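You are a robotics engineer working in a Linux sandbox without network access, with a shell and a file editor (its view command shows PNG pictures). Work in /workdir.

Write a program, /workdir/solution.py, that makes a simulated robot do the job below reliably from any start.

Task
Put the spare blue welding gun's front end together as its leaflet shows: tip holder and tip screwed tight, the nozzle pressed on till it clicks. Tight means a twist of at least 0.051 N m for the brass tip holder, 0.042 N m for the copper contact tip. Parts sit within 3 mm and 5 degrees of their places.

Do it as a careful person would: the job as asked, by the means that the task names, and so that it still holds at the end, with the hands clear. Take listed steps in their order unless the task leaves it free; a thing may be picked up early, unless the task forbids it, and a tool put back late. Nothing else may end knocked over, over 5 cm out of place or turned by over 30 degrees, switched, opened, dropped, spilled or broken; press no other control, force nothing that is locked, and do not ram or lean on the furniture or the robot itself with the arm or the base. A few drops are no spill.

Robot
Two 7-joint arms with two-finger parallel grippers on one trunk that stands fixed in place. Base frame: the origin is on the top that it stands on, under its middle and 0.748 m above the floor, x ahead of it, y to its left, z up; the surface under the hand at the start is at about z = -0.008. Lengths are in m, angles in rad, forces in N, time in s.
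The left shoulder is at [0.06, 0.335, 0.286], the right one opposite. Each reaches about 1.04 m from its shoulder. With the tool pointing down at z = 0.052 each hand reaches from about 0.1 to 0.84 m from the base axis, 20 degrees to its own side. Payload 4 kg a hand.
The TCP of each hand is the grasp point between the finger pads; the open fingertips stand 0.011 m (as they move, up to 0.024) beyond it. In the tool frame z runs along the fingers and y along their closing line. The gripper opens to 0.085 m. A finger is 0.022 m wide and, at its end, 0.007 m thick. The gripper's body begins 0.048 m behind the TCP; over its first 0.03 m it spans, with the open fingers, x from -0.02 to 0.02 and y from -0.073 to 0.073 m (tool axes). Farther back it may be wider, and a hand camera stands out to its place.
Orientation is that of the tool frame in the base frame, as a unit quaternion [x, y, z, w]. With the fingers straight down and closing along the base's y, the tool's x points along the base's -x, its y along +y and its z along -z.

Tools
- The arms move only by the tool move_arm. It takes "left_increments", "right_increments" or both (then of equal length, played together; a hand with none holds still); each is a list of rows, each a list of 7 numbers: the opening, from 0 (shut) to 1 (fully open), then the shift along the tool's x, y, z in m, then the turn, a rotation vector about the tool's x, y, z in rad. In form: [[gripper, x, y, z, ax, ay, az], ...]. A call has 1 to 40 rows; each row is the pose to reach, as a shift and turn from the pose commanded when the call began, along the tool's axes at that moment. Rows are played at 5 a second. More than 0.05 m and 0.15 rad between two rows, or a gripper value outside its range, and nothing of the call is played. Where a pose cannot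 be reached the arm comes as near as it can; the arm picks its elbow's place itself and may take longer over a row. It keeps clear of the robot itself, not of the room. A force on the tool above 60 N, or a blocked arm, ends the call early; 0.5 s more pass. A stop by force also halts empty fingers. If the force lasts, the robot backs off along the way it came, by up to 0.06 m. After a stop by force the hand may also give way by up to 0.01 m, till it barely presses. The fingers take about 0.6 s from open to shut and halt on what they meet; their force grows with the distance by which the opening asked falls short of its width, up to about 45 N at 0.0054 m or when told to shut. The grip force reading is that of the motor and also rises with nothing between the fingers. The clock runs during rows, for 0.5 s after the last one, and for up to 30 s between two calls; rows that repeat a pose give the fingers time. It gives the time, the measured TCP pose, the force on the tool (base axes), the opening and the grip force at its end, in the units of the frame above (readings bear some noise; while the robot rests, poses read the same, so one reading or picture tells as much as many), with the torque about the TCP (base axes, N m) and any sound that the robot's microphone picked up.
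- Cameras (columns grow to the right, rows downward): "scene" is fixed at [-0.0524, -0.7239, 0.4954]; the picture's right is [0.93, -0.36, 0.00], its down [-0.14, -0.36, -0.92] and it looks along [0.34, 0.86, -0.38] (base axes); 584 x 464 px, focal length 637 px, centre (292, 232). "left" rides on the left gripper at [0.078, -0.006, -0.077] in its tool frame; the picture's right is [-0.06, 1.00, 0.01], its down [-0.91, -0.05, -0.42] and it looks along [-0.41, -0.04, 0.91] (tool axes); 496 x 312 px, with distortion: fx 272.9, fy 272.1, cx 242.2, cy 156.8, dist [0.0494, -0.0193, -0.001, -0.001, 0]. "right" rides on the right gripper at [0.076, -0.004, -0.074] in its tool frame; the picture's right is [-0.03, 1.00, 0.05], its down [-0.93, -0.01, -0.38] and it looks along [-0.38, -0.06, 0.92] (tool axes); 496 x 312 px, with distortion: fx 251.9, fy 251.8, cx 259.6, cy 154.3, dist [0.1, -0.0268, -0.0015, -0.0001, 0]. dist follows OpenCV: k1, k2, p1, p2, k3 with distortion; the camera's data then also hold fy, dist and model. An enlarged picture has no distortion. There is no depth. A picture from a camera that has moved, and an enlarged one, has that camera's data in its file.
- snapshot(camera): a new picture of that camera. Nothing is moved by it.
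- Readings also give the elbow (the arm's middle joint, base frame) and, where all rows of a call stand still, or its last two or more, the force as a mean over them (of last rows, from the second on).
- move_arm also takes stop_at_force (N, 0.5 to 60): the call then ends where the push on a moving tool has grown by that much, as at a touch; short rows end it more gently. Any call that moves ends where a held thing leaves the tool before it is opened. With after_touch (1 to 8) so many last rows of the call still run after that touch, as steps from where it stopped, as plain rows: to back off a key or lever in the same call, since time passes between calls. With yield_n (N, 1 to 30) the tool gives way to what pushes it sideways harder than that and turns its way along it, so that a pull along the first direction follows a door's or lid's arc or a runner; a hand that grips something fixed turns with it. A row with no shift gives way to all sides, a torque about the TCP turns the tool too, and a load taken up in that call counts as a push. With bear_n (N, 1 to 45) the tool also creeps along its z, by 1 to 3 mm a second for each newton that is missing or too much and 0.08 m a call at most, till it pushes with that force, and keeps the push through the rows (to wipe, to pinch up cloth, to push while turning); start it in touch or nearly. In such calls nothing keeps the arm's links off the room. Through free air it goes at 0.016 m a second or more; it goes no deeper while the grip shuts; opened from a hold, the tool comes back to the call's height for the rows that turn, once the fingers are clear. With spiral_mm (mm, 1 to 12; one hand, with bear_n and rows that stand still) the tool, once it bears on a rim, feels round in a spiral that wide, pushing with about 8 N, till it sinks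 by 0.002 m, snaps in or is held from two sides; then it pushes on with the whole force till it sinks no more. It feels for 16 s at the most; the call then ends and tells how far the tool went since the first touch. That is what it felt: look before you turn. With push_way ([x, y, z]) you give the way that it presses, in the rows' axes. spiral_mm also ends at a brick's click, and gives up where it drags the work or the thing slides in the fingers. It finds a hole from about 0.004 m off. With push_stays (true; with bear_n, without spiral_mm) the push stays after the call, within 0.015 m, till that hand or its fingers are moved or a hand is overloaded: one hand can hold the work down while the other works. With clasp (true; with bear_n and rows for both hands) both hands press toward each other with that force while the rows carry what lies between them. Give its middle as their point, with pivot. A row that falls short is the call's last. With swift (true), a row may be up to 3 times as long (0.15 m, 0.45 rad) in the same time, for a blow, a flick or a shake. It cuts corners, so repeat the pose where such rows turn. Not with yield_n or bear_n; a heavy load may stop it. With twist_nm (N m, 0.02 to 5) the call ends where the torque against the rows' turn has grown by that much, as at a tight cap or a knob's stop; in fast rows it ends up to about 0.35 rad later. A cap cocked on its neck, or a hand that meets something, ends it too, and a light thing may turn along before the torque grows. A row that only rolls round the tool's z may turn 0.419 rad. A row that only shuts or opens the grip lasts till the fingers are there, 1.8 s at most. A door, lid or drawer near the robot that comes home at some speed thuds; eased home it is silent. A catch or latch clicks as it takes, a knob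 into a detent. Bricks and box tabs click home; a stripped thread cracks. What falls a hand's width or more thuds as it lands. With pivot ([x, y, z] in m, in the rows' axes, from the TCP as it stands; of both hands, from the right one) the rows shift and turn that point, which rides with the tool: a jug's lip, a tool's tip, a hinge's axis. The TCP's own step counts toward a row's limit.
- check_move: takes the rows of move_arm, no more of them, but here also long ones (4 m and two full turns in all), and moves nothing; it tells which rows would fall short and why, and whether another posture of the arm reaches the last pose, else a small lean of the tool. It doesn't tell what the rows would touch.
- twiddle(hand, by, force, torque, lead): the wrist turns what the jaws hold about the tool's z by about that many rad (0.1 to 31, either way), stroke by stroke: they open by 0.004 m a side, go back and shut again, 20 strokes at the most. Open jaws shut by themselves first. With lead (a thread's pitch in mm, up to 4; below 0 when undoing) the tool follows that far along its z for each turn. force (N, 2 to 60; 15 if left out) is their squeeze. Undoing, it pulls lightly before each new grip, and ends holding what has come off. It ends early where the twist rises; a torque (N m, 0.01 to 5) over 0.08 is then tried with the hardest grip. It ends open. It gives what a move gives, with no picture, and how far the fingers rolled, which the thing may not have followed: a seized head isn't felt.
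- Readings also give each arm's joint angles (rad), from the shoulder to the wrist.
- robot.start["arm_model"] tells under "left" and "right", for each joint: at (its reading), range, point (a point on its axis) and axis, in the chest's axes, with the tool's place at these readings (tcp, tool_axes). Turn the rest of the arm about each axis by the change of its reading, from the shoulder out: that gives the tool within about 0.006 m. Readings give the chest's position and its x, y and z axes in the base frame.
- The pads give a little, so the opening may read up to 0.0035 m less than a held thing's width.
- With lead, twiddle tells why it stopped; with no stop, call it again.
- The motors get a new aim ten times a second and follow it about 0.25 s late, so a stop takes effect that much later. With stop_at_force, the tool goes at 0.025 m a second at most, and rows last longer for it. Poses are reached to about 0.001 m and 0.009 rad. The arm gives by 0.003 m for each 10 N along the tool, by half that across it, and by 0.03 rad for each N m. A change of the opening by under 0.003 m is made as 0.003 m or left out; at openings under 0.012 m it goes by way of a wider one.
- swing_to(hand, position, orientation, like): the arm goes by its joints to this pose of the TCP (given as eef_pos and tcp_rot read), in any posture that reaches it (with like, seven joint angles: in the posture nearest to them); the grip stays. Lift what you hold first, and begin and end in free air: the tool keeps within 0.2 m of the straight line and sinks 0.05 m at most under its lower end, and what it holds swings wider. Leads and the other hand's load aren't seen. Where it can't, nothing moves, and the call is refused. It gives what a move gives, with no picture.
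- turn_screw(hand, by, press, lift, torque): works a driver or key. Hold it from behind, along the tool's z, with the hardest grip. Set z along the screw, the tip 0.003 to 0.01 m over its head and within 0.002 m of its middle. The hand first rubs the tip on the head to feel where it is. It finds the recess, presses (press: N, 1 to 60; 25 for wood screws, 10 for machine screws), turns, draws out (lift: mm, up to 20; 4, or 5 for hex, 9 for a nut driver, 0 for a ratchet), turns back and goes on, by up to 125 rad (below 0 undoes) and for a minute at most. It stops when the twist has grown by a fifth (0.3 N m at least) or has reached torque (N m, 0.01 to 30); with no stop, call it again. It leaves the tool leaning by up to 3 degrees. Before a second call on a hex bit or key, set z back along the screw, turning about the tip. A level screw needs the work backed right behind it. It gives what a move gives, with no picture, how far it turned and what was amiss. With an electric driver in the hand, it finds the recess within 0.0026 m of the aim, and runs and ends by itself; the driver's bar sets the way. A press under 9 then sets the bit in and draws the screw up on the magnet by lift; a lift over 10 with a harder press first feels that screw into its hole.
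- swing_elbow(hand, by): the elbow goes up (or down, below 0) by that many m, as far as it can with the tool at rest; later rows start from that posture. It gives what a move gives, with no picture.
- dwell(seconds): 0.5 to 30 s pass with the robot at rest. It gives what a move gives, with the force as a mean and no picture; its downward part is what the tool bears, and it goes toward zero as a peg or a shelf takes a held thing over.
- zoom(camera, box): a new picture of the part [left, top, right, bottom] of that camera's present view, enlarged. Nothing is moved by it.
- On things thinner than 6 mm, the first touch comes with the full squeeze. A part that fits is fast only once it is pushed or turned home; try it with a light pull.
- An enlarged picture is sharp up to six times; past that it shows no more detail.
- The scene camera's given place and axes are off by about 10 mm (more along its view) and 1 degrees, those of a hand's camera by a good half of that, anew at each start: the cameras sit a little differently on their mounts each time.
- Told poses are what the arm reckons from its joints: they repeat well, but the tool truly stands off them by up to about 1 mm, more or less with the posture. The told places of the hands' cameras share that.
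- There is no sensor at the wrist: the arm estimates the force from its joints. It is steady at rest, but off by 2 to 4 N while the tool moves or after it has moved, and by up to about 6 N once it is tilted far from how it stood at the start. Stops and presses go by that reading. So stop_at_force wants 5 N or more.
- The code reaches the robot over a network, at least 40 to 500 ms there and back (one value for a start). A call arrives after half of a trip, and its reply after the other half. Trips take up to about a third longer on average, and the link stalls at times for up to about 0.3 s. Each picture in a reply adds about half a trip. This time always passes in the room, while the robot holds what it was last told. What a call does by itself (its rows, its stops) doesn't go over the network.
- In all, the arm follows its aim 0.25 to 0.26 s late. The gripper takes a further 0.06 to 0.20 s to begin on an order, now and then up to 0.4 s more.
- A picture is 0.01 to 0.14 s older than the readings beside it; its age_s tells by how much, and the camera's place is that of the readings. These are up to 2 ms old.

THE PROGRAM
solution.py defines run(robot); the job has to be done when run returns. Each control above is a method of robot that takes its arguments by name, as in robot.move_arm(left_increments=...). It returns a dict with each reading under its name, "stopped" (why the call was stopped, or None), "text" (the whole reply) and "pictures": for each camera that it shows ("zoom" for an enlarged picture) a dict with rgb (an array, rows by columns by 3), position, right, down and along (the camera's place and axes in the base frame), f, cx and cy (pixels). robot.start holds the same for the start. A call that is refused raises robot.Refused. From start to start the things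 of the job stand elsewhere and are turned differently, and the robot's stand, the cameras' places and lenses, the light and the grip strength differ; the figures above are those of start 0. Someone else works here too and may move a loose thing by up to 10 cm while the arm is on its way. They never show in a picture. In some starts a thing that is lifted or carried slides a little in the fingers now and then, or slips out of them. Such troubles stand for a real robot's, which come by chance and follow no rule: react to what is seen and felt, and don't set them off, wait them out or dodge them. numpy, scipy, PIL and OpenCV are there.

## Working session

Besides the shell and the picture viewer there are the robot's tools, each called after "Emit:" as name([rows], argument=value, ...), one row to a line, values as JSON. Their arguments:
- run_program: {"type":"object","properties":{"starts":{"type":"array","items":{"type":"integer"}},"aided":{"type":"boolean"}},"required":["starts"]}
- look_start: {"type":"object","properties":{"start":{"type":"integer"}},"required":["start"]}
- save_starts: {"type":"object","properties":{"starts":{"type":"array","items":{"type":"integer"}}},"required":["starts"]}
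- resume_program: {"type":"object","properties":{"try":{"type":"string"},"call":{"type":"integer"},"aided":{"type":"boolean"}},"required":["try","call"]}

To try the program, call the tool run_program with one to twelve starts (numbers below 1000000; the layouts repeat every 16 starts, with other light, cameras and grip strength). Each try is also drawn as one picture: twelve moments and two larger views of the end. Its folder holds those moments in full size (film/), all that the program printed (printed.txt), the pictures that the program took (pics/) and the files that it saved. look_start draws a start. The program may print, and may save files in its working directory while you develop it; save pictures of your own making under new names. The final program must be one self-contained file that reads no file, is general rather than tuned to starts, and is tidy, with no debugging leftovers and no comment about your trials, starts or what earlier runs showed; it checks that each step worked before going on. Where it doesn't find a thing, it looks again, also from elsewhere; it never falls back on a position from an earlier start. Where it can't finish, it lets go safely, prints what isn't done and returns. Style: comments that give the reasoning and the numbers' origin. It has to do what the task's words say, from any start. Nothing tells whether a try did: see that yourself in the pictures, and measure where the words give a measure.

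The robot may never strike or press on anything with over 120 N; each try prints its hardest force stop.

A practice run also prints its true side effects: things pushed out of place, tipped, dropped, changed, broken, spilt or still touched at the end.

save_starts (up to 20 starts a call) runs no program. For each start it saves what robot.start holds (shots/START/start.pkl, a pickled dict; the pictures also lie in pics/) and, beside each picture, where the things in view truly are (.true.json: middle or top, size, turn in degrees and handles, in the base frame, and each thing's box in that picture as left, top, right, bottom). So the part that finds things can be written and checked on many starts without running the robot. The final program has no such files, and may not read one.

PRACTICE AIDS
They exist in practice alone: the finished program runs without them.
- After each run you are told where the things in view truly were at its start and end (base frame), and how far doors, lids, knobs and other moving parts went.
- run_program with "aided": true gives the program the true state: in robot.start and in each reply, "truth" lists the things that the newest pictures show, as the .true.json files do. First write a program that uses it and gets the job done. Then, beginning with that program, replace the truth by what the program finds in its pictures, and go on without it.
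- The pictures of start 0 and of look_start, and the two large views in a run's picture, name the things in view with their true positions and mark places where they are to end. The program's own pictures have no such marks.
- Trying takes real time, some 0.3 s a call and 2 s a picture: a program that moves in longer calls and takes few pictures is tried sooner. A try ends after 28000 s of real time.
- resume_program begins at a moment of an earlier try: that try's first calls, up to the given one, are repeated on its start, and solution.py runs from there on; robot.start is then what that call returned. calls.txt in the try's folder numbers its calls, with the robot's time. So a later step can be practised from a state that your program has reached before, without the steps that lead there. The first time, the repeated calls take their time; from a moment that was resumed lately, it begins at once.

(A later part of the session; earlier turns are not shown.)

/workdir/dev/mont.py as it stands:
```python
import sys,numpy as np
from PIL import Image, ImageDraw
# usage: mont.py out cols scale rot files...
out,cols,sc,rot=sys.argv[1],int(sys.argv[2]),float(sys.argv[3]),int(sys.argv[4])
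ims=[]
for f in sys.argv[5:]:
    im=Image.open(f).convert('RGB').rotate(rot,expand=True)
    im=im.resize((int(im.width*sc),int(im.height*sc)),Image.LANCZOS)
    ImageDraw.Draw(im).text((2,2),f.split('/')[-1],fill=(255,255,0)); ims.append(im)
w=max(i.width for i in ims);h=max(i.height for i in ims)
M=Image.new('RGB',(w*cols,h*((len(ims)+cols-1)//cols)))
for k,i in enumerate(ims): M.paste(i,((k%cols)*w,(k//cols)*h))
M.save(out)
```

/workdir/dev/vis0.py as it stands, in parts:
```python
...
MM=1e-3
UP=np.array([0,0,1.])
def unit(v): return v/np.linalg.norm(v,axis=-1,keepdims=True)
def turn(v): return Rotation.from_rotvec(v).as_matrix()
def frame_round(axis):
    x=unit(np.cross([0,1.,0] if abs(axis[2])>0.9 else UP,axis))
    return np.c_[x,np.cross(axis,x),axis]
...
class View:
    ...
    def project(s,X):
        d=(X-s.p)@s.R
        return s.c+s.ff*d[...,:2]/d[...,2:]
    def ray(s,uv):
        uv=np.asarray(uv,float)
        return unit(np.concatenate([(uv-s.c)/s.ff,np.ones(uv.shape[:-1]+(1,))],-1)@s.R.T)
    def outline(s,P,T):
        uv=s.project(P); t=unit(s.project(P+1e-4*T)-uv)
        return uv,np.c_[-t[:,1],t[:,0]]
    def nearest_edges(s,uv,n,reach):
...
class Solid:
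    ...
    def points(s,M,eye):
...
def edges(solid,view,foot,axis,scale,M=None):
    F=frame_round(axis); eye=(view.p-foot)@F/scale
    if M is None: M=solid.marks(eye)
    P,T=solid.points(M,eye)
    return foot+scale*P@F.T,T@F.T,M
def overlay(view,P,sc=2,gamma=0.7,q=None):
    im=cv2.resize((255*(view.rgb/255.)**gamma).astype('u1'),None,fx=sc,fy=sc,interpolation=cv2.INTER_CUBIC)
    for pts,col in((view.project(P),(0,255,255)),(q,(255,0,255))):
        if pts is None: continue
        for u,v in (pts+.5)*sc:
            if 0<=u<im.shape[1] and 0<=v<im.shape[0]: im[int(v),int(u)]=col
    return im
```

View /workdir/tmp/a.png

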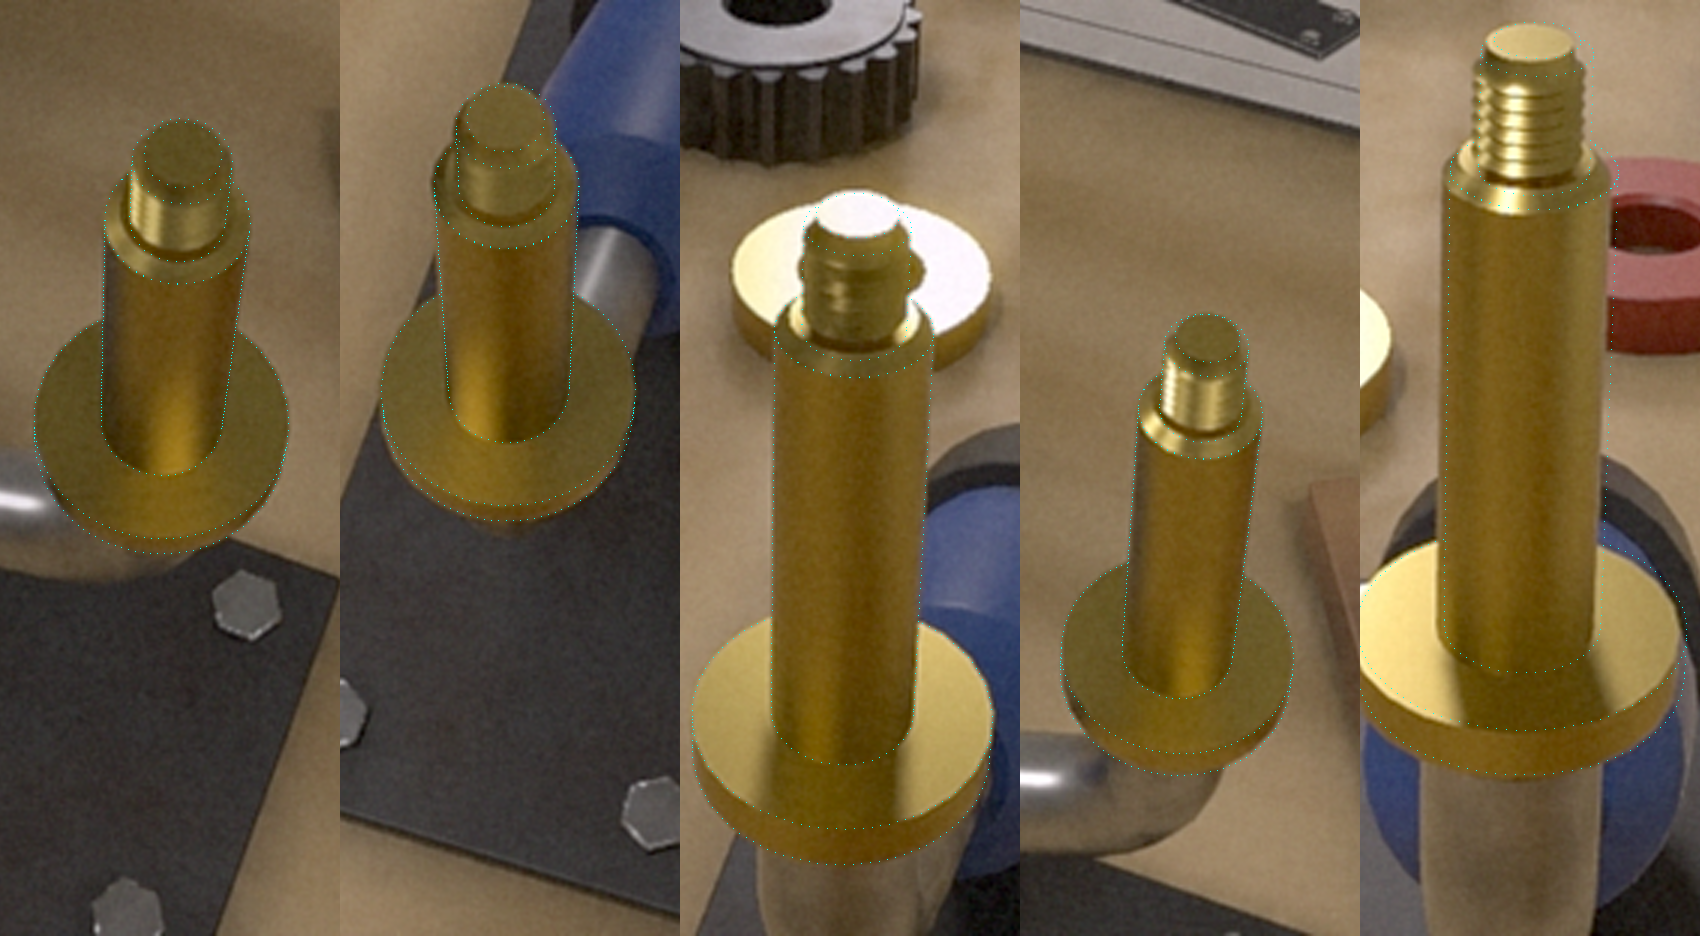

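```bash
cd /workdir
cat > dev/mot0.py <<'E'
import json
def tool_frame(azimuth, lean=0.0):
    """camera side (tool x) toward azimuth; lean>0 lifts the camera side."""
    return turn(UP*azimuth)@turn([0,-lean,0])@np.diag([1.,-1,-1])
class Arm:
    def __init__(s,robot,name):
        s.robot=robot; s.name=name; s.now=robot.start; m=robot.start['arm_model'][name]
        A=np.array(robot.start['chest axes']).T; c=np.array(robot.start['chest position'])
        s.at=np.array(m['at']); s.range=np.array(m['range']); s.points=c+np.array(m['point'])@A.T; s.axes=unit(np.array(m['axis'])@A.T)
        s.tcp=c+A@m['tcp']; s.tool=A@np.array(m['tool_axes']).T
        s.opening=1.0; s.err=np.zeros(6)
        pic=robot.start['pictures'][name]; s.lens=pic; p,R=s.pose(); v=View(pic,s.err)
        s.cam=(R.T@(v.p-p),R.T@v.R)
    def pose(s): return np.array(s.now[s.name+'_eef_pos']),Rotation.from_quat(s.now[s.name+'_tcp_rot']).as_matrix()
    def get(s,k): return np.array(s.now[s.name+'_'+k])
    def fk(s,q):
        R,t=np.eye(3),np.zeros(3); P=[];A=[]
        for p,a,T in zip(s.points,s.axes,turn(s.axes*(q-s.at)[:,None])):
            P.append(R@p+t);A.append(R@a); t=t+R@(p-T@p); R=R@T
        return R@s.tcp+t,R@s.tool,np.array(P),np.array(A)
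    def ik(s,p,R):
        w=p-0.31*R[:,2]-s.points[1]
        q=np.array([np.arctan2(w[1],w[0])*s.axes[0,2],0.4,0,1.7,0,1.0,0])
        _,R0,_,A=s.fk(q); q[6]=np.arctan2(np.cross(R0[:,0],R[:,0])@A[6],R0[:,0]@R[:,0])
        for _ in range(40):
            p0,R0,P,A=s.fk(q); e=np.r_[p-p0,0.3*Rotation.from_matrix(R@R0.T).as_rotvec()]
            if np.abs(e).max()<2e-4:
                q=(q+np.pi)%(2*np.pi)-np.pi
                return q
            J=np.r_[np.cross(A,p0-P).T,0.3*A.T]; J[:,2]=0
            d=J.T@np.linalg.solve(J@J.T+1e-4*np.eye(6),e); q=q+d/max(1,np.abs(d).max()/0.5)
    def swing(s,p,R):
        q=s.ik(np.array(p),R)
        s.now=s.robot.swing_to(hand=s.name,position=[float(x) for x in p],orientation=Rotation.from_matrix(R).as_quat().tolist(),like=q.tolist())
        return q
    def move(s,p=None,R=None,width=None,step=0.03,hold=1,**kw):
        p0,R0=s.pose()
        if width is not None: s.opening=float(np.clip(width/0.085,0,1))
        d=np.zeros(3) if p is None else R0.T@(np.array(p)-p0); w=np.zeros(3) if R is None else Rotation.from_matrix(R0.T@R).as_rotvec()
        n=int(max(1,np.ceil(np.linalg.norm(d)/step),np.ceil(np.linalg.norm(w)/0.13)))
        rows=[[s.opening,*(np.r_[d,w]*min(k,n)/n).tolist()] for k in range(1,n+1+hold)]
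        s.now=s.robot.move_arm(**{s.name+'_increments':rows},**kw); return s.now
    def camera(s,p,R):
        Rc=R@s.cam[1]; return p+R@s.cam[0]+Rc@s.err[:3],Rc@turn(s.err[3:])
    def aim(s,X,R,dist,row=-0.2):
        c,Rc=s.camera(np.zeros(3),R); return np.array(X)-c-dist*Rc@unit(np.array([0,row,1.]))
    def look(s,X,zoom,name=None):
        c,Rc=s.camera(*s.pose()); d=Rc.T@(np.array(X)-c); L=s.lens
        half=np.array([248,156])/zoom
        mid=np.clip(np.array([L['cx'],L['cy']])+L['f']*d[:2]/d[2],half,[496,312]-half)
        o=s.robot.zoom(camera=s.name,box=[*(mid-half).tolist(),*(mid+half).tolist()]); pic=o['pictures']['zoom']; s.truth=o.get('truth')
        if name: pickle.dump(dict(pic=pic,pose=s.pose(),q=s.get('joint angles'),truth=s.truth,width=s.get('width')),open(name+'.pkl','wb'))
        return View(pic,s.err)
    def show(s,tag,p=None,R=None):
        p0,R0=s.pose()
        extra={k:v for k,v in s.now.items() if not k.startswith(('left','right','chest')) and k not in('text','truth','pictures','time') and v is not None}
        print(tag,s.now['time'],'p',((p0-(0 if p is None else p))/MM).round(1),'' if R is None else (Rotation.from_matrix(R0@R.T).as_rotvec()/MM).round(0),'F',s.get('force'),'M',s.get('moment'),'w',s.get('width'),s.get('gripper_force'),extra or '')
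    def tr(s,word):
        for t in s.truth or []:
            if word in t['name']: print('   truth',t['name'],t['centre'],t['yaw'],t['tilt'],{k:v for k,v in t.items() if k not in('name','centre','yaw','tilt','size','box')})
E
cat > dev/e4.py <<'E'
def run(robot):
    L,A=Arm(robot,'left'),Arm(robot,'right')
    A.err=np.array([3.96,-.66,-21.24,-11.07,-6.16,11.39])*MM
    N=np.array([232.1,57.4,108.1])*MM
    print(L.swing([0.33,0.45,0.38],tool_frame(0)),L.get('joint angles')); L.show('swing',[0.33,0.45,0.38],tool_frame(0))
    p=[0.33,0.0,0.38]; print(A.swing(p,tool_frame(0)),A.get('joint angles')); A.show('swing',p,tool_frame(0))
    A.look([0.23,0.1,0.02],2.5,'top')
    R=tool_frame(-0.3,-0.7); p=A.aim([0.23,0.1,0.06],R,0.22); print(p); A.swing(p+UP*0.03,R); A.move(p,R); A.look([0.23,0.1,0.06],1.5,'side')
    A.move(p+UP*0.1,R)
    for name,X,D,H,seat,az in (('shield',[0.121,-0.01,-0.002],0.025,0.014,0,-0.3),('insul',[0.141,0.055,-0.002],0.018,0.012,0.014,-0.9),('spring',[0.346,0.014,0.012],0.017,0.013,0.026,1.9)):
        X=np.array(X); R=tool_frame(az)
        A.swing(X+UP*0.24,R); A.show('swing',X+UP*0.24,R)
        p=X+UP*(0.024+0.002)
        A.move(p+UP*0.03,R,width=D+0.016,stop_at_force=10)
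        for k in range(3): A.show(' corr',p+UP*0.03,R); A.move(p+UP*0.03,R)
        A.look(X+UP*H/2,5,name+'_pre')
        A.move(p,R,stop_at_force=8); A.show('down',p,R)
        A.move(width=0,hold=0); A.show('grip',p,R)
        A.move(X+UP*0.24,R); A.show('lift')
        R=tool_frame(0.6); p=N+UP*(0.049+0.026+0.004)
        A.swing(p+UP*0.05,R); A.move(p,R)
        for k in range(3): A.show(' corr',p,R); A.move(p,R)
        A.look(N+UP*0.05,3,name+'_over'); A.tr(name)
        p=N+UP*(seat+0.026)
        A.move(p-UP*0.003,R,step=0.003,stop_at_force=8); A.show('insert',p,R)
        A.move(width=D+0.012,hold=0); A.show('open',p,R)
        A.move(N+UP*0.12,R); A.look(N+UP*0.025,3.5,name+'_on'); A.tr(name)
E
cat dev/vis0.py dev/mot0.py dev/e4.py > solution.py
```

```text
(no output)
```

Emit:
run_program(starts=[4], aided=true)

```text
start 4: the program ran to its end; ended at 139 s after 64 calls; force stops 0; side effects: none; picture: runs/007_start4/film.png
truly, at the start (base frame, m): black heat shield middle [0.121, -0.01, 0.005], turned -160.0 degrees; red insulator middle [0.141, 0.055, 0.004], turned -94.0 degrees; nozzle spring middle [0.346, 0.014, 0.018], turned -98.0 degrees; white gas diffuser middle [0.1, -0.089, 0.008], turned 90.0 degrees; brass tip holder middle [0.293, -0.031, 0.019], turned 89.0 degrees; copper contact tip middle [0.327, -0.086, 0.02], turned -65.0 degrees; gas nozzle middle [0.36, -0.043, 0.051], turned 122.0 degrees; welding gun leaflet middle [0.543, -0.005, 0.138], turned -93.0 degrees; black leg insert middle [0.338, -0.168, 0.007], turned -103.0 degrees; black leg insert middle [0.375, -0.277, 0.007], turned -71.0 degrees; gun parts board middle [0.306, -0.041, 0.013], turned -65.0 degrees; black leg insert middle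 [0.386, -0.346, 0.007], turned -66.0 degrees; long steel rib middle [0.247, -0.318, 0.026], turned -89.0 degrees; long steel rib middle [0.215, -0.319, 0.026], turned -89.0 degrees; long steel rib middle [0.183, -0.319, 0.026], turned -89.0 degrees; hand guard middle [0.262, 0.31, 0.003], turned -93.0 degrees
truly, at the end (base frame, m): black heat shield middle [0.137, 0.006, 0.005], turned -153.0 degrees; red insulator middle [0.107, 0.116, 0.007], turned -159.0 degrees; nozzle spring middle [0.232, 0.058, 0.118], turned 168.0 degrees; white gas diffuser middle [0.1, -0.089, 0.008], turned 90.0 degrees; brass tip holder middle [0.293, -0.031, 0.019], turned 89.0 degrees; copper contact tip middle [0.327, -0.086, 0.02], turned -65.0 degrees; gas nozzle middle [0.36, -0.043, 0.051], turned 122.0 degrees; gun parts board middle [0.306, -0.041, 0.013], turned -65.0 degrees; thick brass washer middle [0.193, 0.274, 0.002], turned -93.0 degrees; dumbbell grip middle [0.314, 0.458, 0.052], turned -99.0 degrees; black leg insert middle [0.338, -0.168, 0.007], turned -103.0 degrees; hand guard middle [0.262, 0.31, 0.003], turned -93.0 degrees; welding gun leaflet middle [0.543, -0.005, 0.138], turned -93.0 degrees; timing sprocket middle [0.158, 0.352, 0.01], turned -102.0 degrees; hand guard middle [0.308, 0.376, 0.003], turned -128.0 degrees; timing sprocket middle [0.208, 0.472, 0.01], turned -43.0 degrees
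4.  0.] F [-1.1 -0.3  0.1] M [ 0.08 -0.01 -0.04] w 0.0183 95.3 
lift 83.2 p [140.8  54.6 238.3]  F [-1.2  0.5  0. ] M [-0.16 -0.27 -0.02] w 0.0183 96.0 
 corr 89.0 p [0.  0.1 1. ] [-1. -3.  1.] F [-1.4 -0.6 -0.4] M [ 0.02 -0.12  0.06] w 0.0 76.1 
 corr 90.2 p [-0.1 -0.1 -0.7] [-1. -3. -1.] F [-0.7  0.2 -0.1] M [-0.14 -0.08  0.03] w 0.0 76.3 
 corr 91.4 p [ 0.  -0.4  0.6] [ 0.  6. -1.] F [-1.8 -0.1 -1.1] M [-0.1  -0.19 -0.02] w 0.0 76.5 
   truth red insulator [0.107, 0.116, 0.007] -159.0 90 {'foot_top_z': [-0.006, 0.019]}
insert 94.6 p [-0.3  0.2 34.8] [-1. -3. -1.] F [-2.3 -0.5  0.4] M [ 0.11 -0.29 -0.04] w 0.0 76.5 {'stopped': "stopped in row 4 (right hand): the force on the tool changed by as much as was asked; the commanded pose now lies on the row's line, as far along as the tool got", 'stopped in row 4 (right hand)': "the force on the tool changed by as much as was asked; the commanded pose now lies on the row's line, as far along as the tool got"}
open 95.9 p [-0.3  0.1 34.7] [-1. -3. -1.] F [-1.7  0.2 -0.2] M [ 0.   -0.21  0.03] w 0.03 0.3 
   truth red insulator [0.107, 0.116, 0.007] -159.0 90 {'foot_top_z': [-0.006, 0.019]}
swing 103.4 p [-0.2  0.2 -0.4] [2. 3. 2.] F [-2.9 -1.2 -0.1] M [ 0.04 -0.43 -0.06] w 0.03 0.0 
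 corr 111.7 p [ 1.  -0.5 -0.1] [ 1. -6.  2.] F [-2.2 -0.3  0. ] M [ 0.11 -0.36 -0.02] w 0.0328 0.0 
 corr 113.0 p [ 0.1 -0.4  0.1] [1. 4. 2.] F [-0.9  1.3  0.5] M [-0.19 -0.06 -0.03] w 0.0328 0.1 
 corr 114.2 p [-0.4  0.1  0.1] [-6. -1. -5.] F [-2.7  0.7  0.1] M [-0.28 -0.28  0.13] w 0.0328 0.3 
down 118.1 p [0.  0.3 0.5] [ 3. -2.  2.] F [-1.6 -1.4  3.1] M [ 0.08 -0.1   0.  ] w 0.0328 0.5 
grip 119.5 p [0.1 0.5 1. ] [-6. -1.  2.] F [-1.2  0.   5. ] M [-0.08  0.07 -0.07] w 0.0176 96.3 
lift 122.0 p [346.5  12.5 251.4]  F [-1.6 -1.5 -0.6] M [ 0.28 -0.25 -0.07] w 0.0176 95.7 
 corr 128.9 p [-0.4  0.1  0.8] [ 1. -4.  3.] F [-1.7 -1.4 -0.9] M [ 0.25 -0.25  0.02] w 0.0176 95.7 
 corr 130.1 p [-0.1 -0.1  0. ] [ 2.  7. -7.] F [-1.7 -1.5  1. ] M [ 0.25 -0.36  0.  ] w 0.0176 95.7 
 corr 131.3 p [ 0.2 -0.1  0. ] [ 1. -4.  3.] F [-2.3  0.   0. ] M [ 0.06 -0.38  0.02] w 0.0176 95.6 
   truth nozzle spring [0.231, 0.058, 0.166] -172.0 0 {'foot_top_z': [0.159, 0.173]}
insert 135.8 p [ 0.6  0.3 -2.7] [-4.  1. -7.] F [ 1.2 -0.1  1.3] M [ 0.   -0.39  0.  ] w 0.0176 96.0 
open 137.2 p [-0.3  0.5 -3.1] [-5.  9. -7.] F [-1.1 -0.5  0.8] M [ 0.04 -0.33  0.12] w 0.0288 0.0 
   truth nozzle spring [0.232, 0.058, 0.118] 168.0 0 {'foot_top_z': [0.111, 0.124]}
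```

```bash
cd /workdir; R=$(ls -d runs/* | tail -1); head -24 $R/printed.txt; python3 dev/mont.py tmp/a.png 4 0.9 180 $R/pics/*zoom.png
```

```text
[-4.23871015e-01 -4.42491049e-02  0.00000000e+00  1.66824637e+00
 -4.95926641e-05  1.51755304e+00  4.23640662e-01] [-0.328 -0.045  0.093  1.67   0.002  1.518  0.421]
swing 7.2 p [-0.1  0.3 -0.2] [-4.  0.  0.] F [-1.2  0.8  1.1] M [-0.1  -0.27  0.08] w 0.0853 0.0 
[ 8.82408449e-01  2.69863116e-01  0.00000000e+00  1.30704874e+00
  7.20305497e-05  1.56474551e+00 -8.82039964e-01] [ 0.866  0.272 -0.023  1.302  0.005  1.571 -0.892]
swing 17.9 p [-0.2 -0.   0.3] [-4.  2. -4.] F [-0.3 -1.3 -1.4] M [ 0.27 -0.03 -0.02] w 0.0853 0.0 
[0.27824365 0.07729152 0.16954032]
swing 27.5 p [-0.4  0.2  0.2] [ 2. -0.  3.] F [-1.2  0.2  0.5] M [-0.12 -0.26  0.05] w 0.0853 0.0 
 corr 35.9 p [ 0.4 -0.6 -0.4] [-2.  0. -5.] F [-1.8 -0.2  0.4] M [ 0.02 -0.13  0.03] w 0.0412 0.1 
 corr 37.1 p [-0.5 -0.5 -0.1] [0. 0. 3.] F [-1.3 -0.8 -0.4] M [ 0.17 -0.13  0.01] w 0.0412 0.1 
 corr 38.2 p [ 0.4  0.6 -0.2] [0. 0. 3.] F [-1.  -2.  -0.2] M [ 0.22 -0.27 -0.03] w 0.0412 0.1 
down 42.1 p [ 0.1  0.  -0.7] [-2.  0.  3.] F [-0.9 -1.2  0.7] M [-0.03 -0.14 -0.02] w 0.0416 0.1 
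grip 43.5 p [ 0.1  0.2 -0.5] [-2.  0.  3.] F [-1.  -0.7  0.8] M [-0.06 -0.16 -0.03] w 0.0252 95.9 
lift 46.1 p [121.3 -10.9 238.9]  F [-2.3 -0.6 -0.7] M [ 0.13 -0.37 -0.02] w 0.0252 95.8 
 corr 50.3 p [0.1 0.1 0.3] [ 2.  1. -1.] F [-0.4  0.4  1. ] M [-0.11 -0.08 -0.05] w 0.0 49.8 
 corr 51.5 p [-0.1 -0.2  0.4] [ 2.  1. -3.] F [-0.4  0.3  0.8] M [-0.09 -0.08 -0.04] w 0.0 50.0 
 corr 52.7 p [ 0.  -0.2 -0.8] [ 2.  1. -3.] F [-2.1  1.1  1.4] M [-0.13 -0.31 -0.13] w 0.0 50.0 
   truth black heat shield [0.137, 0.006, 0.005] -153.0 0 {'foot_top_z': [-0.002, 0.012]}
insert 55.9 p [ 0.3  0.7 48.6] [-7.  2.  6.] F [-1.3 -0.3  2.2] M [ 0.09 -0.18  0.04] w 0.0 50.4 {'stopped': "stopped in row 4 (right hand): the force on the tool changed by as much as was asked; the commanded pose now lies on the row's line, as far along as the tool got", 'stopped in row 4 (right hand)': "the force on the tool changed by as much as was asked; the commanded pose now lies on the row's line, as far along as the tool got"}
open 57.3 p [ 0.2  0.6 48.5] [-7.  2.  6.] F [-1.9 -1.3  0.9] M [ 0.12 -0.13  0.12] w 0.0368 0.0 
   truth black heat shield [0.137, 0.006, 0.005] -153.0 0 {'foot_top_z': [-0.002, 0.012]}
swing 64.8 p [-0.7  0.4 -0.4] [ 0. -4. -0.] F [-1.2 -0.3  1.2] M [ 0.09 -0.16  0.02] w 0.0368 0.1 
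 corr 73.1 p [-0.1 -0.7  0. ] [1. 2. 2.] F [-1.6 -1.6  1. ] M [ 0.18 -0.12 -0.01] w 0.034 0.0 
 corr 74.3 p [-0.1  0.5  0.2] [1. 2. 2.] F [-1.2 -1.   1.2] M [ 0.15 -0.05 -0.03] w 0.034 0.7 
```

View /workdir/tmp/a.png

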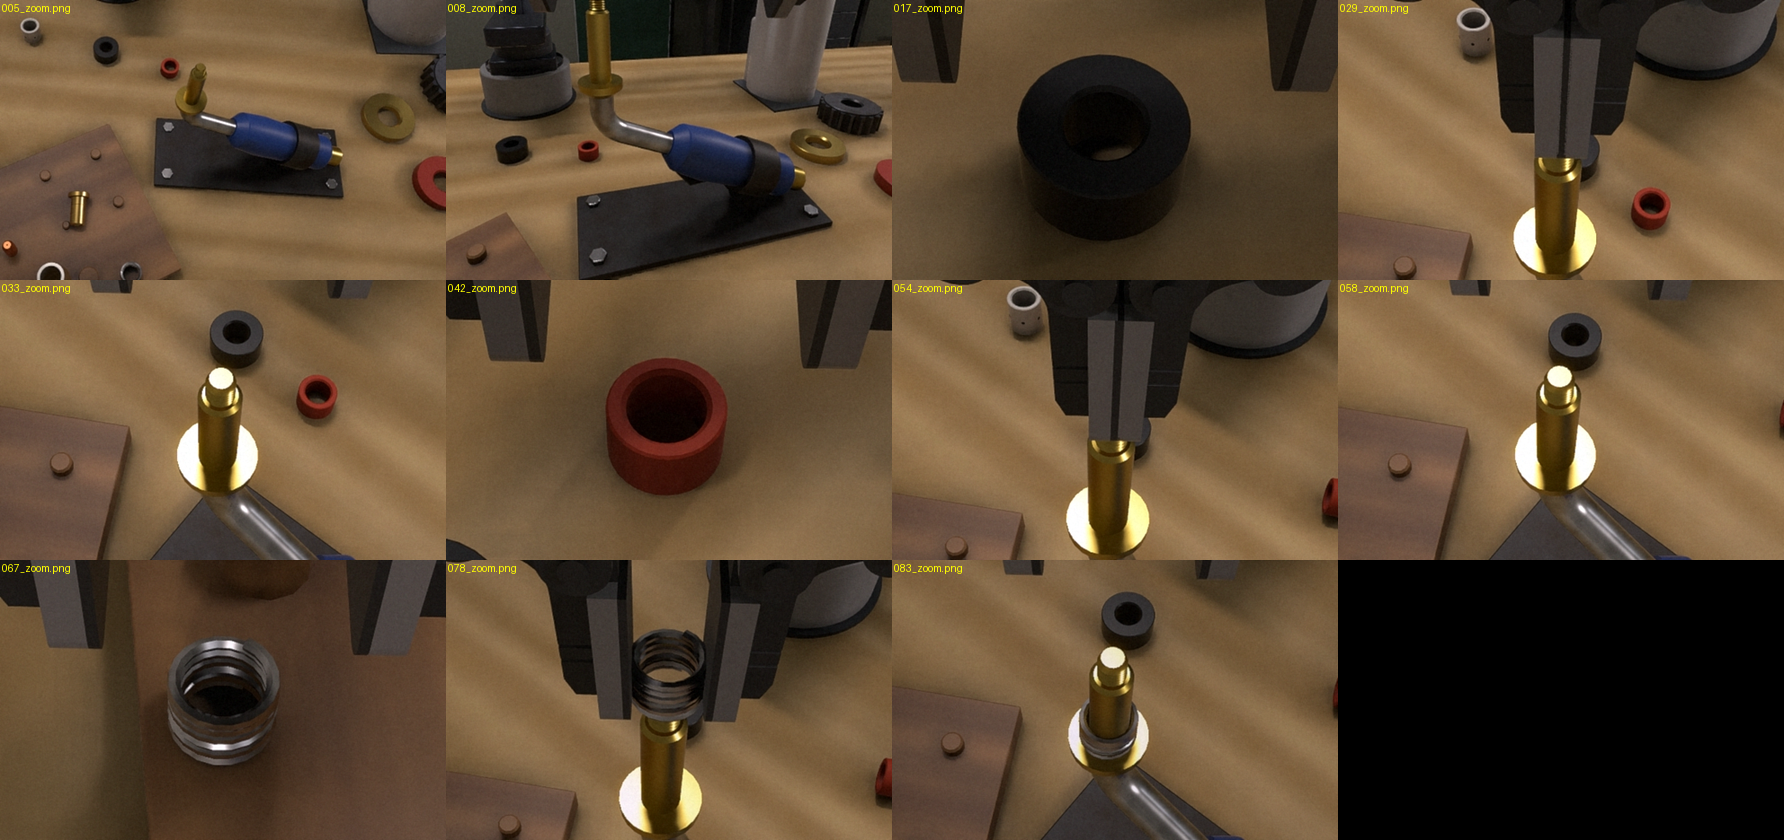

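```bash
cd /workdir && sed -n 12,20p runs/007_start4/calls.txt; cat > dev/e5.py <<'E'
def run(robot):
    print([k for k in robot.start.keys()], robot.start['pictures'].keys())
    o=robot.dwell(seconds=3); print(o['right_width'],o['right_gripper_force'])
    o=robot.swing_to(hand='right',position=[0.2321,0.0574,0.237],orientation=Rotation.from_matrix(tool_frame(0.6)).as_quat().tolist())
    print('\n'.join(l for l in o['text'].split('\n') if not l.startswith(('left','chest'))))
E
cat dev/vis0.py dev/mot0.py dev/e5.py > solution.py
```

```text
12 39.4 s move_arm
13 39.8 s zoom
14 42.1 s move_arm
15 43.5 s move_arm
16 46.1 s move_arm
17 48.1 s swing_to
18 50.3 s move_arm
19 51.5 s move_arm
20 52.7 s move_arm
```

Emit:
resume_program(try="007_start4", call=16)

```text
start 4: the program ran to its end; ended at 52 s after 2 calls; force stops 0; side effects: none; picture: runs/008_start4/film.png
truly, at the start (base frame, m): black heat shield middle [0.121, -0.01, 0.005], turned -160.0 degrees; red insulator middle [0.141, 0.055, 0.004], turned -94.0 degrees; nozzle spring middle [0.346, 0.014, 0.018], turned -98.0 degrees; white gas diffuser middle [0.1, -0.089, 0.008], turned 90.0 degrees; brass tip holder middle [0.293, -0.031, 0.019], turned 89.0 degrees; copper contact tip middle [0.327, -0.086, 0.02], turned -65.0 degrees; gas nozzle middle [0.36, -0.043, 0.051], turned 122.0 degrees; welding gun leaflet middle [0.543, -0.005, 0.138], turned -93.0 degrees; black leg insert middle [0.338, -0.168, 0.007], turned -103.0 degrees; black leg insert middle [0.375, -0.277, 0.007], turned -71.0 degrees; gun parts board middle [0.306, -0.041, 0.013], turned -65.0 degrees; black leg insert middle [0.386, -0.346, 0.007], turned -66.0 degrees; long steel rib middle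 [0.247, -0.318, 0.026], turned -89.0 degrees; long steel rib middle [0.215, -0.319, 0.026], turned -89.0 degrees; long steel rib middle [0.183, -0.319, 0.026], turned -89.0 degrees; hand guard middle [0.262, 0.31, 0.003], turned -93.0 degrees
truly, at the end (base frame, m): black heat shield middle [0.133, 0.003, 0.005], turned -131.0 degrees; red insulator middle [0.141, 0.055, 0.004], turned -94.0 degrees; nozzle spring middle [0.346, 0.014, 0.018], turned -98.0 degrees; white gas diffuser middle [0.1, -0.089, 0.008], turned 90.0 degrees; brass tip holder middle [0.293, -0.031, 0.019], turned 89.0 degrees; copper contact tip middle [0.327, -0.086, 0.02], turned -65.0 degrees; gas nozzle middle [0.36, -0.043, 0.051], turned 122.0 degrees; gun parts board middle [0.306, -0.041, 0.013], turned -65.0 degrees; dumbbell grip middle [0.314, 0.458, 0.052], turned -99.0 degrees; black leg insert middle [0.338, -0.168, 0.007], turned -103.0 degrees; thick brass washer middle [0.193, 0.274, 0.002], turned -93.0 degrees; hand guard middle [0.308, 0.376, 0.003], turned -128.0 degrees; long steel rib middle [0.151, -0.32, 0.026], turned -89.0 degrees; long steel rib middle [0.183, -0.319, 0.026], turned -89.0 degrees; timing sprocket middle [0.208, 0.472, 0.01], turned -43.0 degrees; long steel rib middle [0.215, -0.319, 0.026], turned -89.0 degrees
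['stopped', 'text', 'time', 'left_eef_pos', 'left_tcp_rot', 'left_force', 'left_moment', 'left_width', 'left_gripper_force', 'left_joint angles', 'left_elbow', 'right_eef_pos', 'right_tcp_rot', 'right_force', 'right_moment', 'right_width', 'right_gripper_force', 'right_joint angles', 'right_elbow', "right joints allow a turn about the tool's z of", 'chest position', 'chest axes', 'pictures', 'arm_model'] dict_keys([])
0.0252 96.2
time: 51.9
right_eef_pos: [0.1421, 0.0045, 0.2354]
right_tcp_rot: [0.999, -0.046, -0.001, -0.001]
right_force: [-2.0, -0.7, 2.0]
right_moment: [0.12, -0.2, -0.02]
right_width: 0.0
right_gripper_force: 49.2
right_joint angles: [1.171, 0.176, -0.178, 1.915, 0.033, 1.052, -1.457]
right_elbow: [0.0931, -0.265, 0.7002]
heard: thud
stopped (right hand): the held thing left the tool; the commanded pose is now the measured one
```

```bash
cd /workdir && cat > dev/e5.py <<'E'
def run(robot):
    for k in range(6):
        o=robot.move_arm(right_increments=[[0.26,0.005*i,-0.003*i,0,0,0,0] for i in range(1,5)])
        print(o['time'],o['right_eef_pos'],o['right_width'],o['right_gripper_force'],o['stopped'],o.get('heard'))
E
cat dev/vis0.py dev/mot0.py dev/e5.py > solution.py
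```

```text
(no output)
```

Emit:
resume_program(try="007_start4", call=16)

```text
start 4: the program ran to its end; ended at 56 s after 6 calls; force stops 0; side effects: mt shield is still touched; picture: runs/009_start4/film.png
truly, at the start (base frame, m): black heat shield middle [0.121, -0.01, 0.005], turned -160.0 degrees; red insulator middle [0.141, 0.055, 0.004], turned -94.0 degrees; nozzle spring middle [0.346, 0.014, 0.018], turned -98.0 degrees; white gas diffuser middle [0.1, -0.089, 0.008], turned 90.0 degrees; brass tip holder middle [0.293, -0.031, 0.019], turned 89.0 degrees; copper contact tip middle [0.327, -0.086, 0.02], turned -65.0 degrees; gas nozzle middle [0.36, -0.043, 0.051], turned 122.0 degrees; welding gun leaflet middle [0.543, -0.005, 0.138], turned -93.0 degrees; black leg insert middle [0.338, -0.168, 0.007], turned -103.0 degrees; black leg insert middle [0.375, -0.277, 0.007], turned -71.0 degrees; gun parts board middle [0.306, -0.041, 0.013], turned -65.0 degrees; black leg insert middle [0.386, -0.346, 0.007], turned -66.0 degrees; long steel rib middle [0.247, -0.318, 0.026], turned -89.0 degrees; long steel rib middle [0.215, -0.319, 0.026], turned -89.0 degrees; long steel rib middle [0.183, -0.319, 0.026], turned -89.0 degrees; hand guard middle [0.262, 0.31, 0.003], turned -93.0 degrees
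truly, at the end (base frame, m): black heat shield middle [0.257, 0.024, 0.22], turned -161.0 degrees; red insulator middle [0.141, 0.055, 0.004], turned -94.0 degrees; nozzle spring middle [0.346, 0.014, 0.018], turned -98.0 degrees; white gas diffuser middle [0.1, -0.089, 0.008], turned 90.0 degrees; brass tip holder middle [0.293, -0.031, 0.019], turned 89.0 degrees; copper contact tip middle [0.327, -0.086, 0.02], turned -65.0 degrees; gas nozzle middle [0.36, -0.043, 0.051], turned 122.0 degrees; gun parts board middle [0.306, -0.041, 0.013], turned -65.0 degrees; black leg insert middle [0.338, -0.168, 0.007], turned -103.0 degrees; welding gun leaflet middle [0.543, -0.005, 0.138], turned -93.0 degrees; dumbbell grip middle [0.314, 0.458, 0.052], turned -99.0 degrees; thick brass washer middle [0.193, 0.274, 0.002], turned -93.0 degrees; hand guard middle [0.262, 0.31, 0.003], turned -93.0 degrees; hand guard middle [0.308, 0.376, 0.003], turned -128.0 degrees; timing sprocket middle [0.208, 0.472, 0.01], turned -43.0 degrees; rusty dumbbell disc middle [0.29, 0.594, 0.012], turned -44.0 degrees
47.7 [0.1433, -0.0057, 0.2385] 0.0252 33.1 None None
49.3 [0.1664, -0.0, 0.2384] 0.0252 33.0 None None
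50.9 [0.1887, 0.0055, 0.2384] 0.0252 33.2 None None
52.5 [0.2115, 0.0109, 0.2383] 0.0252 33.2 None None
54.0 [0.2344, 0.0171, 0.2386] 0.0252 33.3 None None
55.6 [0.2571, 0.0225, 0.2384] 0.0252 33.5 None None
```

```bash
cd /workdir
cat > tmp/geo.py <<'E'
import sys; sys.path.insert(0,'dev')
from vis0 import *
err=np.array([3.96,-.66,-21.24,-11.07,-6.16,11.39])*MM
L=lambda f: View(pickle.load(open('runs/'+f+'.pkl','rb'))['pic'],err)
a,b=L('007_start4/top'),L('007_start4/side')
N=np.array([232.1,57.4,108.1])
px=lambda u,v,o=0: np.array([495-(u-o)/.9,311-v/.9])
def tri(p,q):
    A=0;B=0
    for v,uv in((a,p),(b,q)):
        d=v.ray(uv);M=np.eye(3)-np.outer(d,d);A=A+M;B=B+M@v.p
    return np.linalg.solve(A,B)/MM-N
for p,q in(((236,126),(672,141)),((333,153),(793,176)),((342,155),(803,178)),((157,118),(577,198)),((343,196),(831,220)),((168,127),(593,201)),((167,173),(598,256)),((332,184),(811,210))): print(tri(px(*p),px(*q,446)).round(1))
for p in ((157,118),(335,130),(343,196),(154,187)):
    d=a.ray(px(*p)); print(((a.p+d*(0.002-a.p[2])/d[2])/MM-N).round(1))
def fit(V,make,p0,foot,axis0=None,fixz=True):
    x=np.r_[foot,0,0,p0]; ax=lambda x: UP if axis0 is None else unit(axis0+frame_round(axis0)[:,:2]@x[3:5]*0.01)
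    for reach in (20,14,10,8,5,4,3,2,2,2):
        D=[]
        for v in V:
            P,T,M=edges(make(x[5:]),v,x[:3]*MM,ax(x),1); uv,n=v.outline(P,T); q,w=v.nearest_edges(uv,n,reach); D.append((M,n,q,w))
        def res(x):
            r=[]
            for v,(M,n,q,w) in zip(V,D):
                P,T,M=edges(make(x[5:]),v,x[:3]*MM,ax(x),1,M); r.append(np.nan_to_num(((v.project(P)-q)*n).sum(1)*w))
            return np.concatenate(r+[np.tile((x[5:]-p0)*(30 if reach>6 else 0.02),30),np.full(50,(x[2]-foot[2])*(10 if fixz else 0.01)),x[3:5]*.01])
        o=least_squares(res,x,loss='soft_l1',f_scale=reach/4); x=o.x
    print(x.round(2),ax(x).round(3),np.median(np.abs(o.fun[o.fun!=0])).round(2))
    for v in V:
        P=edges(make(x[5:]),v,x[:3]*MM,ax(x),1)[0]; im=overlay(v,P,2); u=int(np.clip(v.project(P)[:,0].mean()*2,220,992-220)); ims.append(im[:,u-220:u+220][::-1,::-1])
ims=[]
def ring(p):
    R,r,H,c,d=p
    return Solid([(R-c,0),(R,c),(R,H-c),(R-c,H)],[(r+d,0),(r,d),(r,H-d),(r+d,H)])
fit([L('004_start4/v07'),L('007_start4/shield_pre')],ring,[12.6,6.2,13.8,.5,.8],[121,-10,-2])
fit([L('004_start4/v08'),L('007_start4/insul_pre')],ring,[9.15,6.2,12,.5,.8],[141,55,-2])
fit([L('004_start4/v09')],ring,[9.2,6.6,19.7,.5,.8],[100,-89,-2])
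fit([L('004_start4/v06'),L('007_start4/spring_pre')],lambda p:Solid([(p[0],0),(p[0],p[2])],[(p[1],0),(p[1],p[2])]),[8.7,6.7,13],[346,14,11.8])
fit([L('004_start4/v05')],lambda p:Solid([(p[0],0),(p[0],p[1]),(p[2],p[3])]),[5,19,3,23.7],[327,-86,11.8])
fit([L('004_start4/v04')],lambda p:Solid([(p[0],0),(p[0],p[1]),(p[2],p[3])],[(p[4],0),(p[4],p[3])]),[12.3,60,9,80,7],[360,-43,11.8])
ims=ims[1:]
cv2.imwrite('tmp/a.png',np.vstack([np.hstack(ims[:4]),np.hstack(ims[4:])])[...,::-1])
E
python3 tmp/geo.py
```

```text
[  2.2  43.5 -45.1]
[  7.  146.4 -94.1]
[  7.5 156.6 -98. ]
[ -34.5  -18.6 -107.9]
[  44.5  152.7 -105.9]
[ -23.    -8.1 -103.8]
[  23.7  -10.8 -104.5]
[  33.8  143.7 -103.8]
[ -33.7  -18.2 -106.1]
[ -22.4  158.2 -106.1]
[  44.8  153.1 -106.1]
[  36.8  -23.  -106.1]
[ 1.2069e+02 -1.1770e+01 -2.0000e+00 -0.0000e+00  0.0000e+00  1.3540e+01
  6.4100e+00  1.1000e+01 -2.0000e-02  3.1000e-01] [0. 0. 1.] 0.24
[ 1.408e+02  5.397e+01 -2.000e+00  0.000e+00 -0.000e+00  9.560e+00
  6.330e+00  9.920e+00 -2.000e-02  7.700e-01] [0. 0. 1.] 0.26
[101.95 -92.05  -2.     0.     0.     9.57   6.82  19.81   0.37   0.81] [0. 0. 1.] 0.06
[346.37  14.    11.79  -0.    -0.     8.73   6.94  11.98] [0. 0. 1.] 0.39
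[324.83 -86.3   11.8    0.     0.     4.9   18.58   2.77  23.8 ] [0. 0. 1.] 0.01
[358.05 -43.87  11.8   -0.    -0.    12.33  57.53   9.2   79.89   7.25] [0. 0. 1.] 0.05
```

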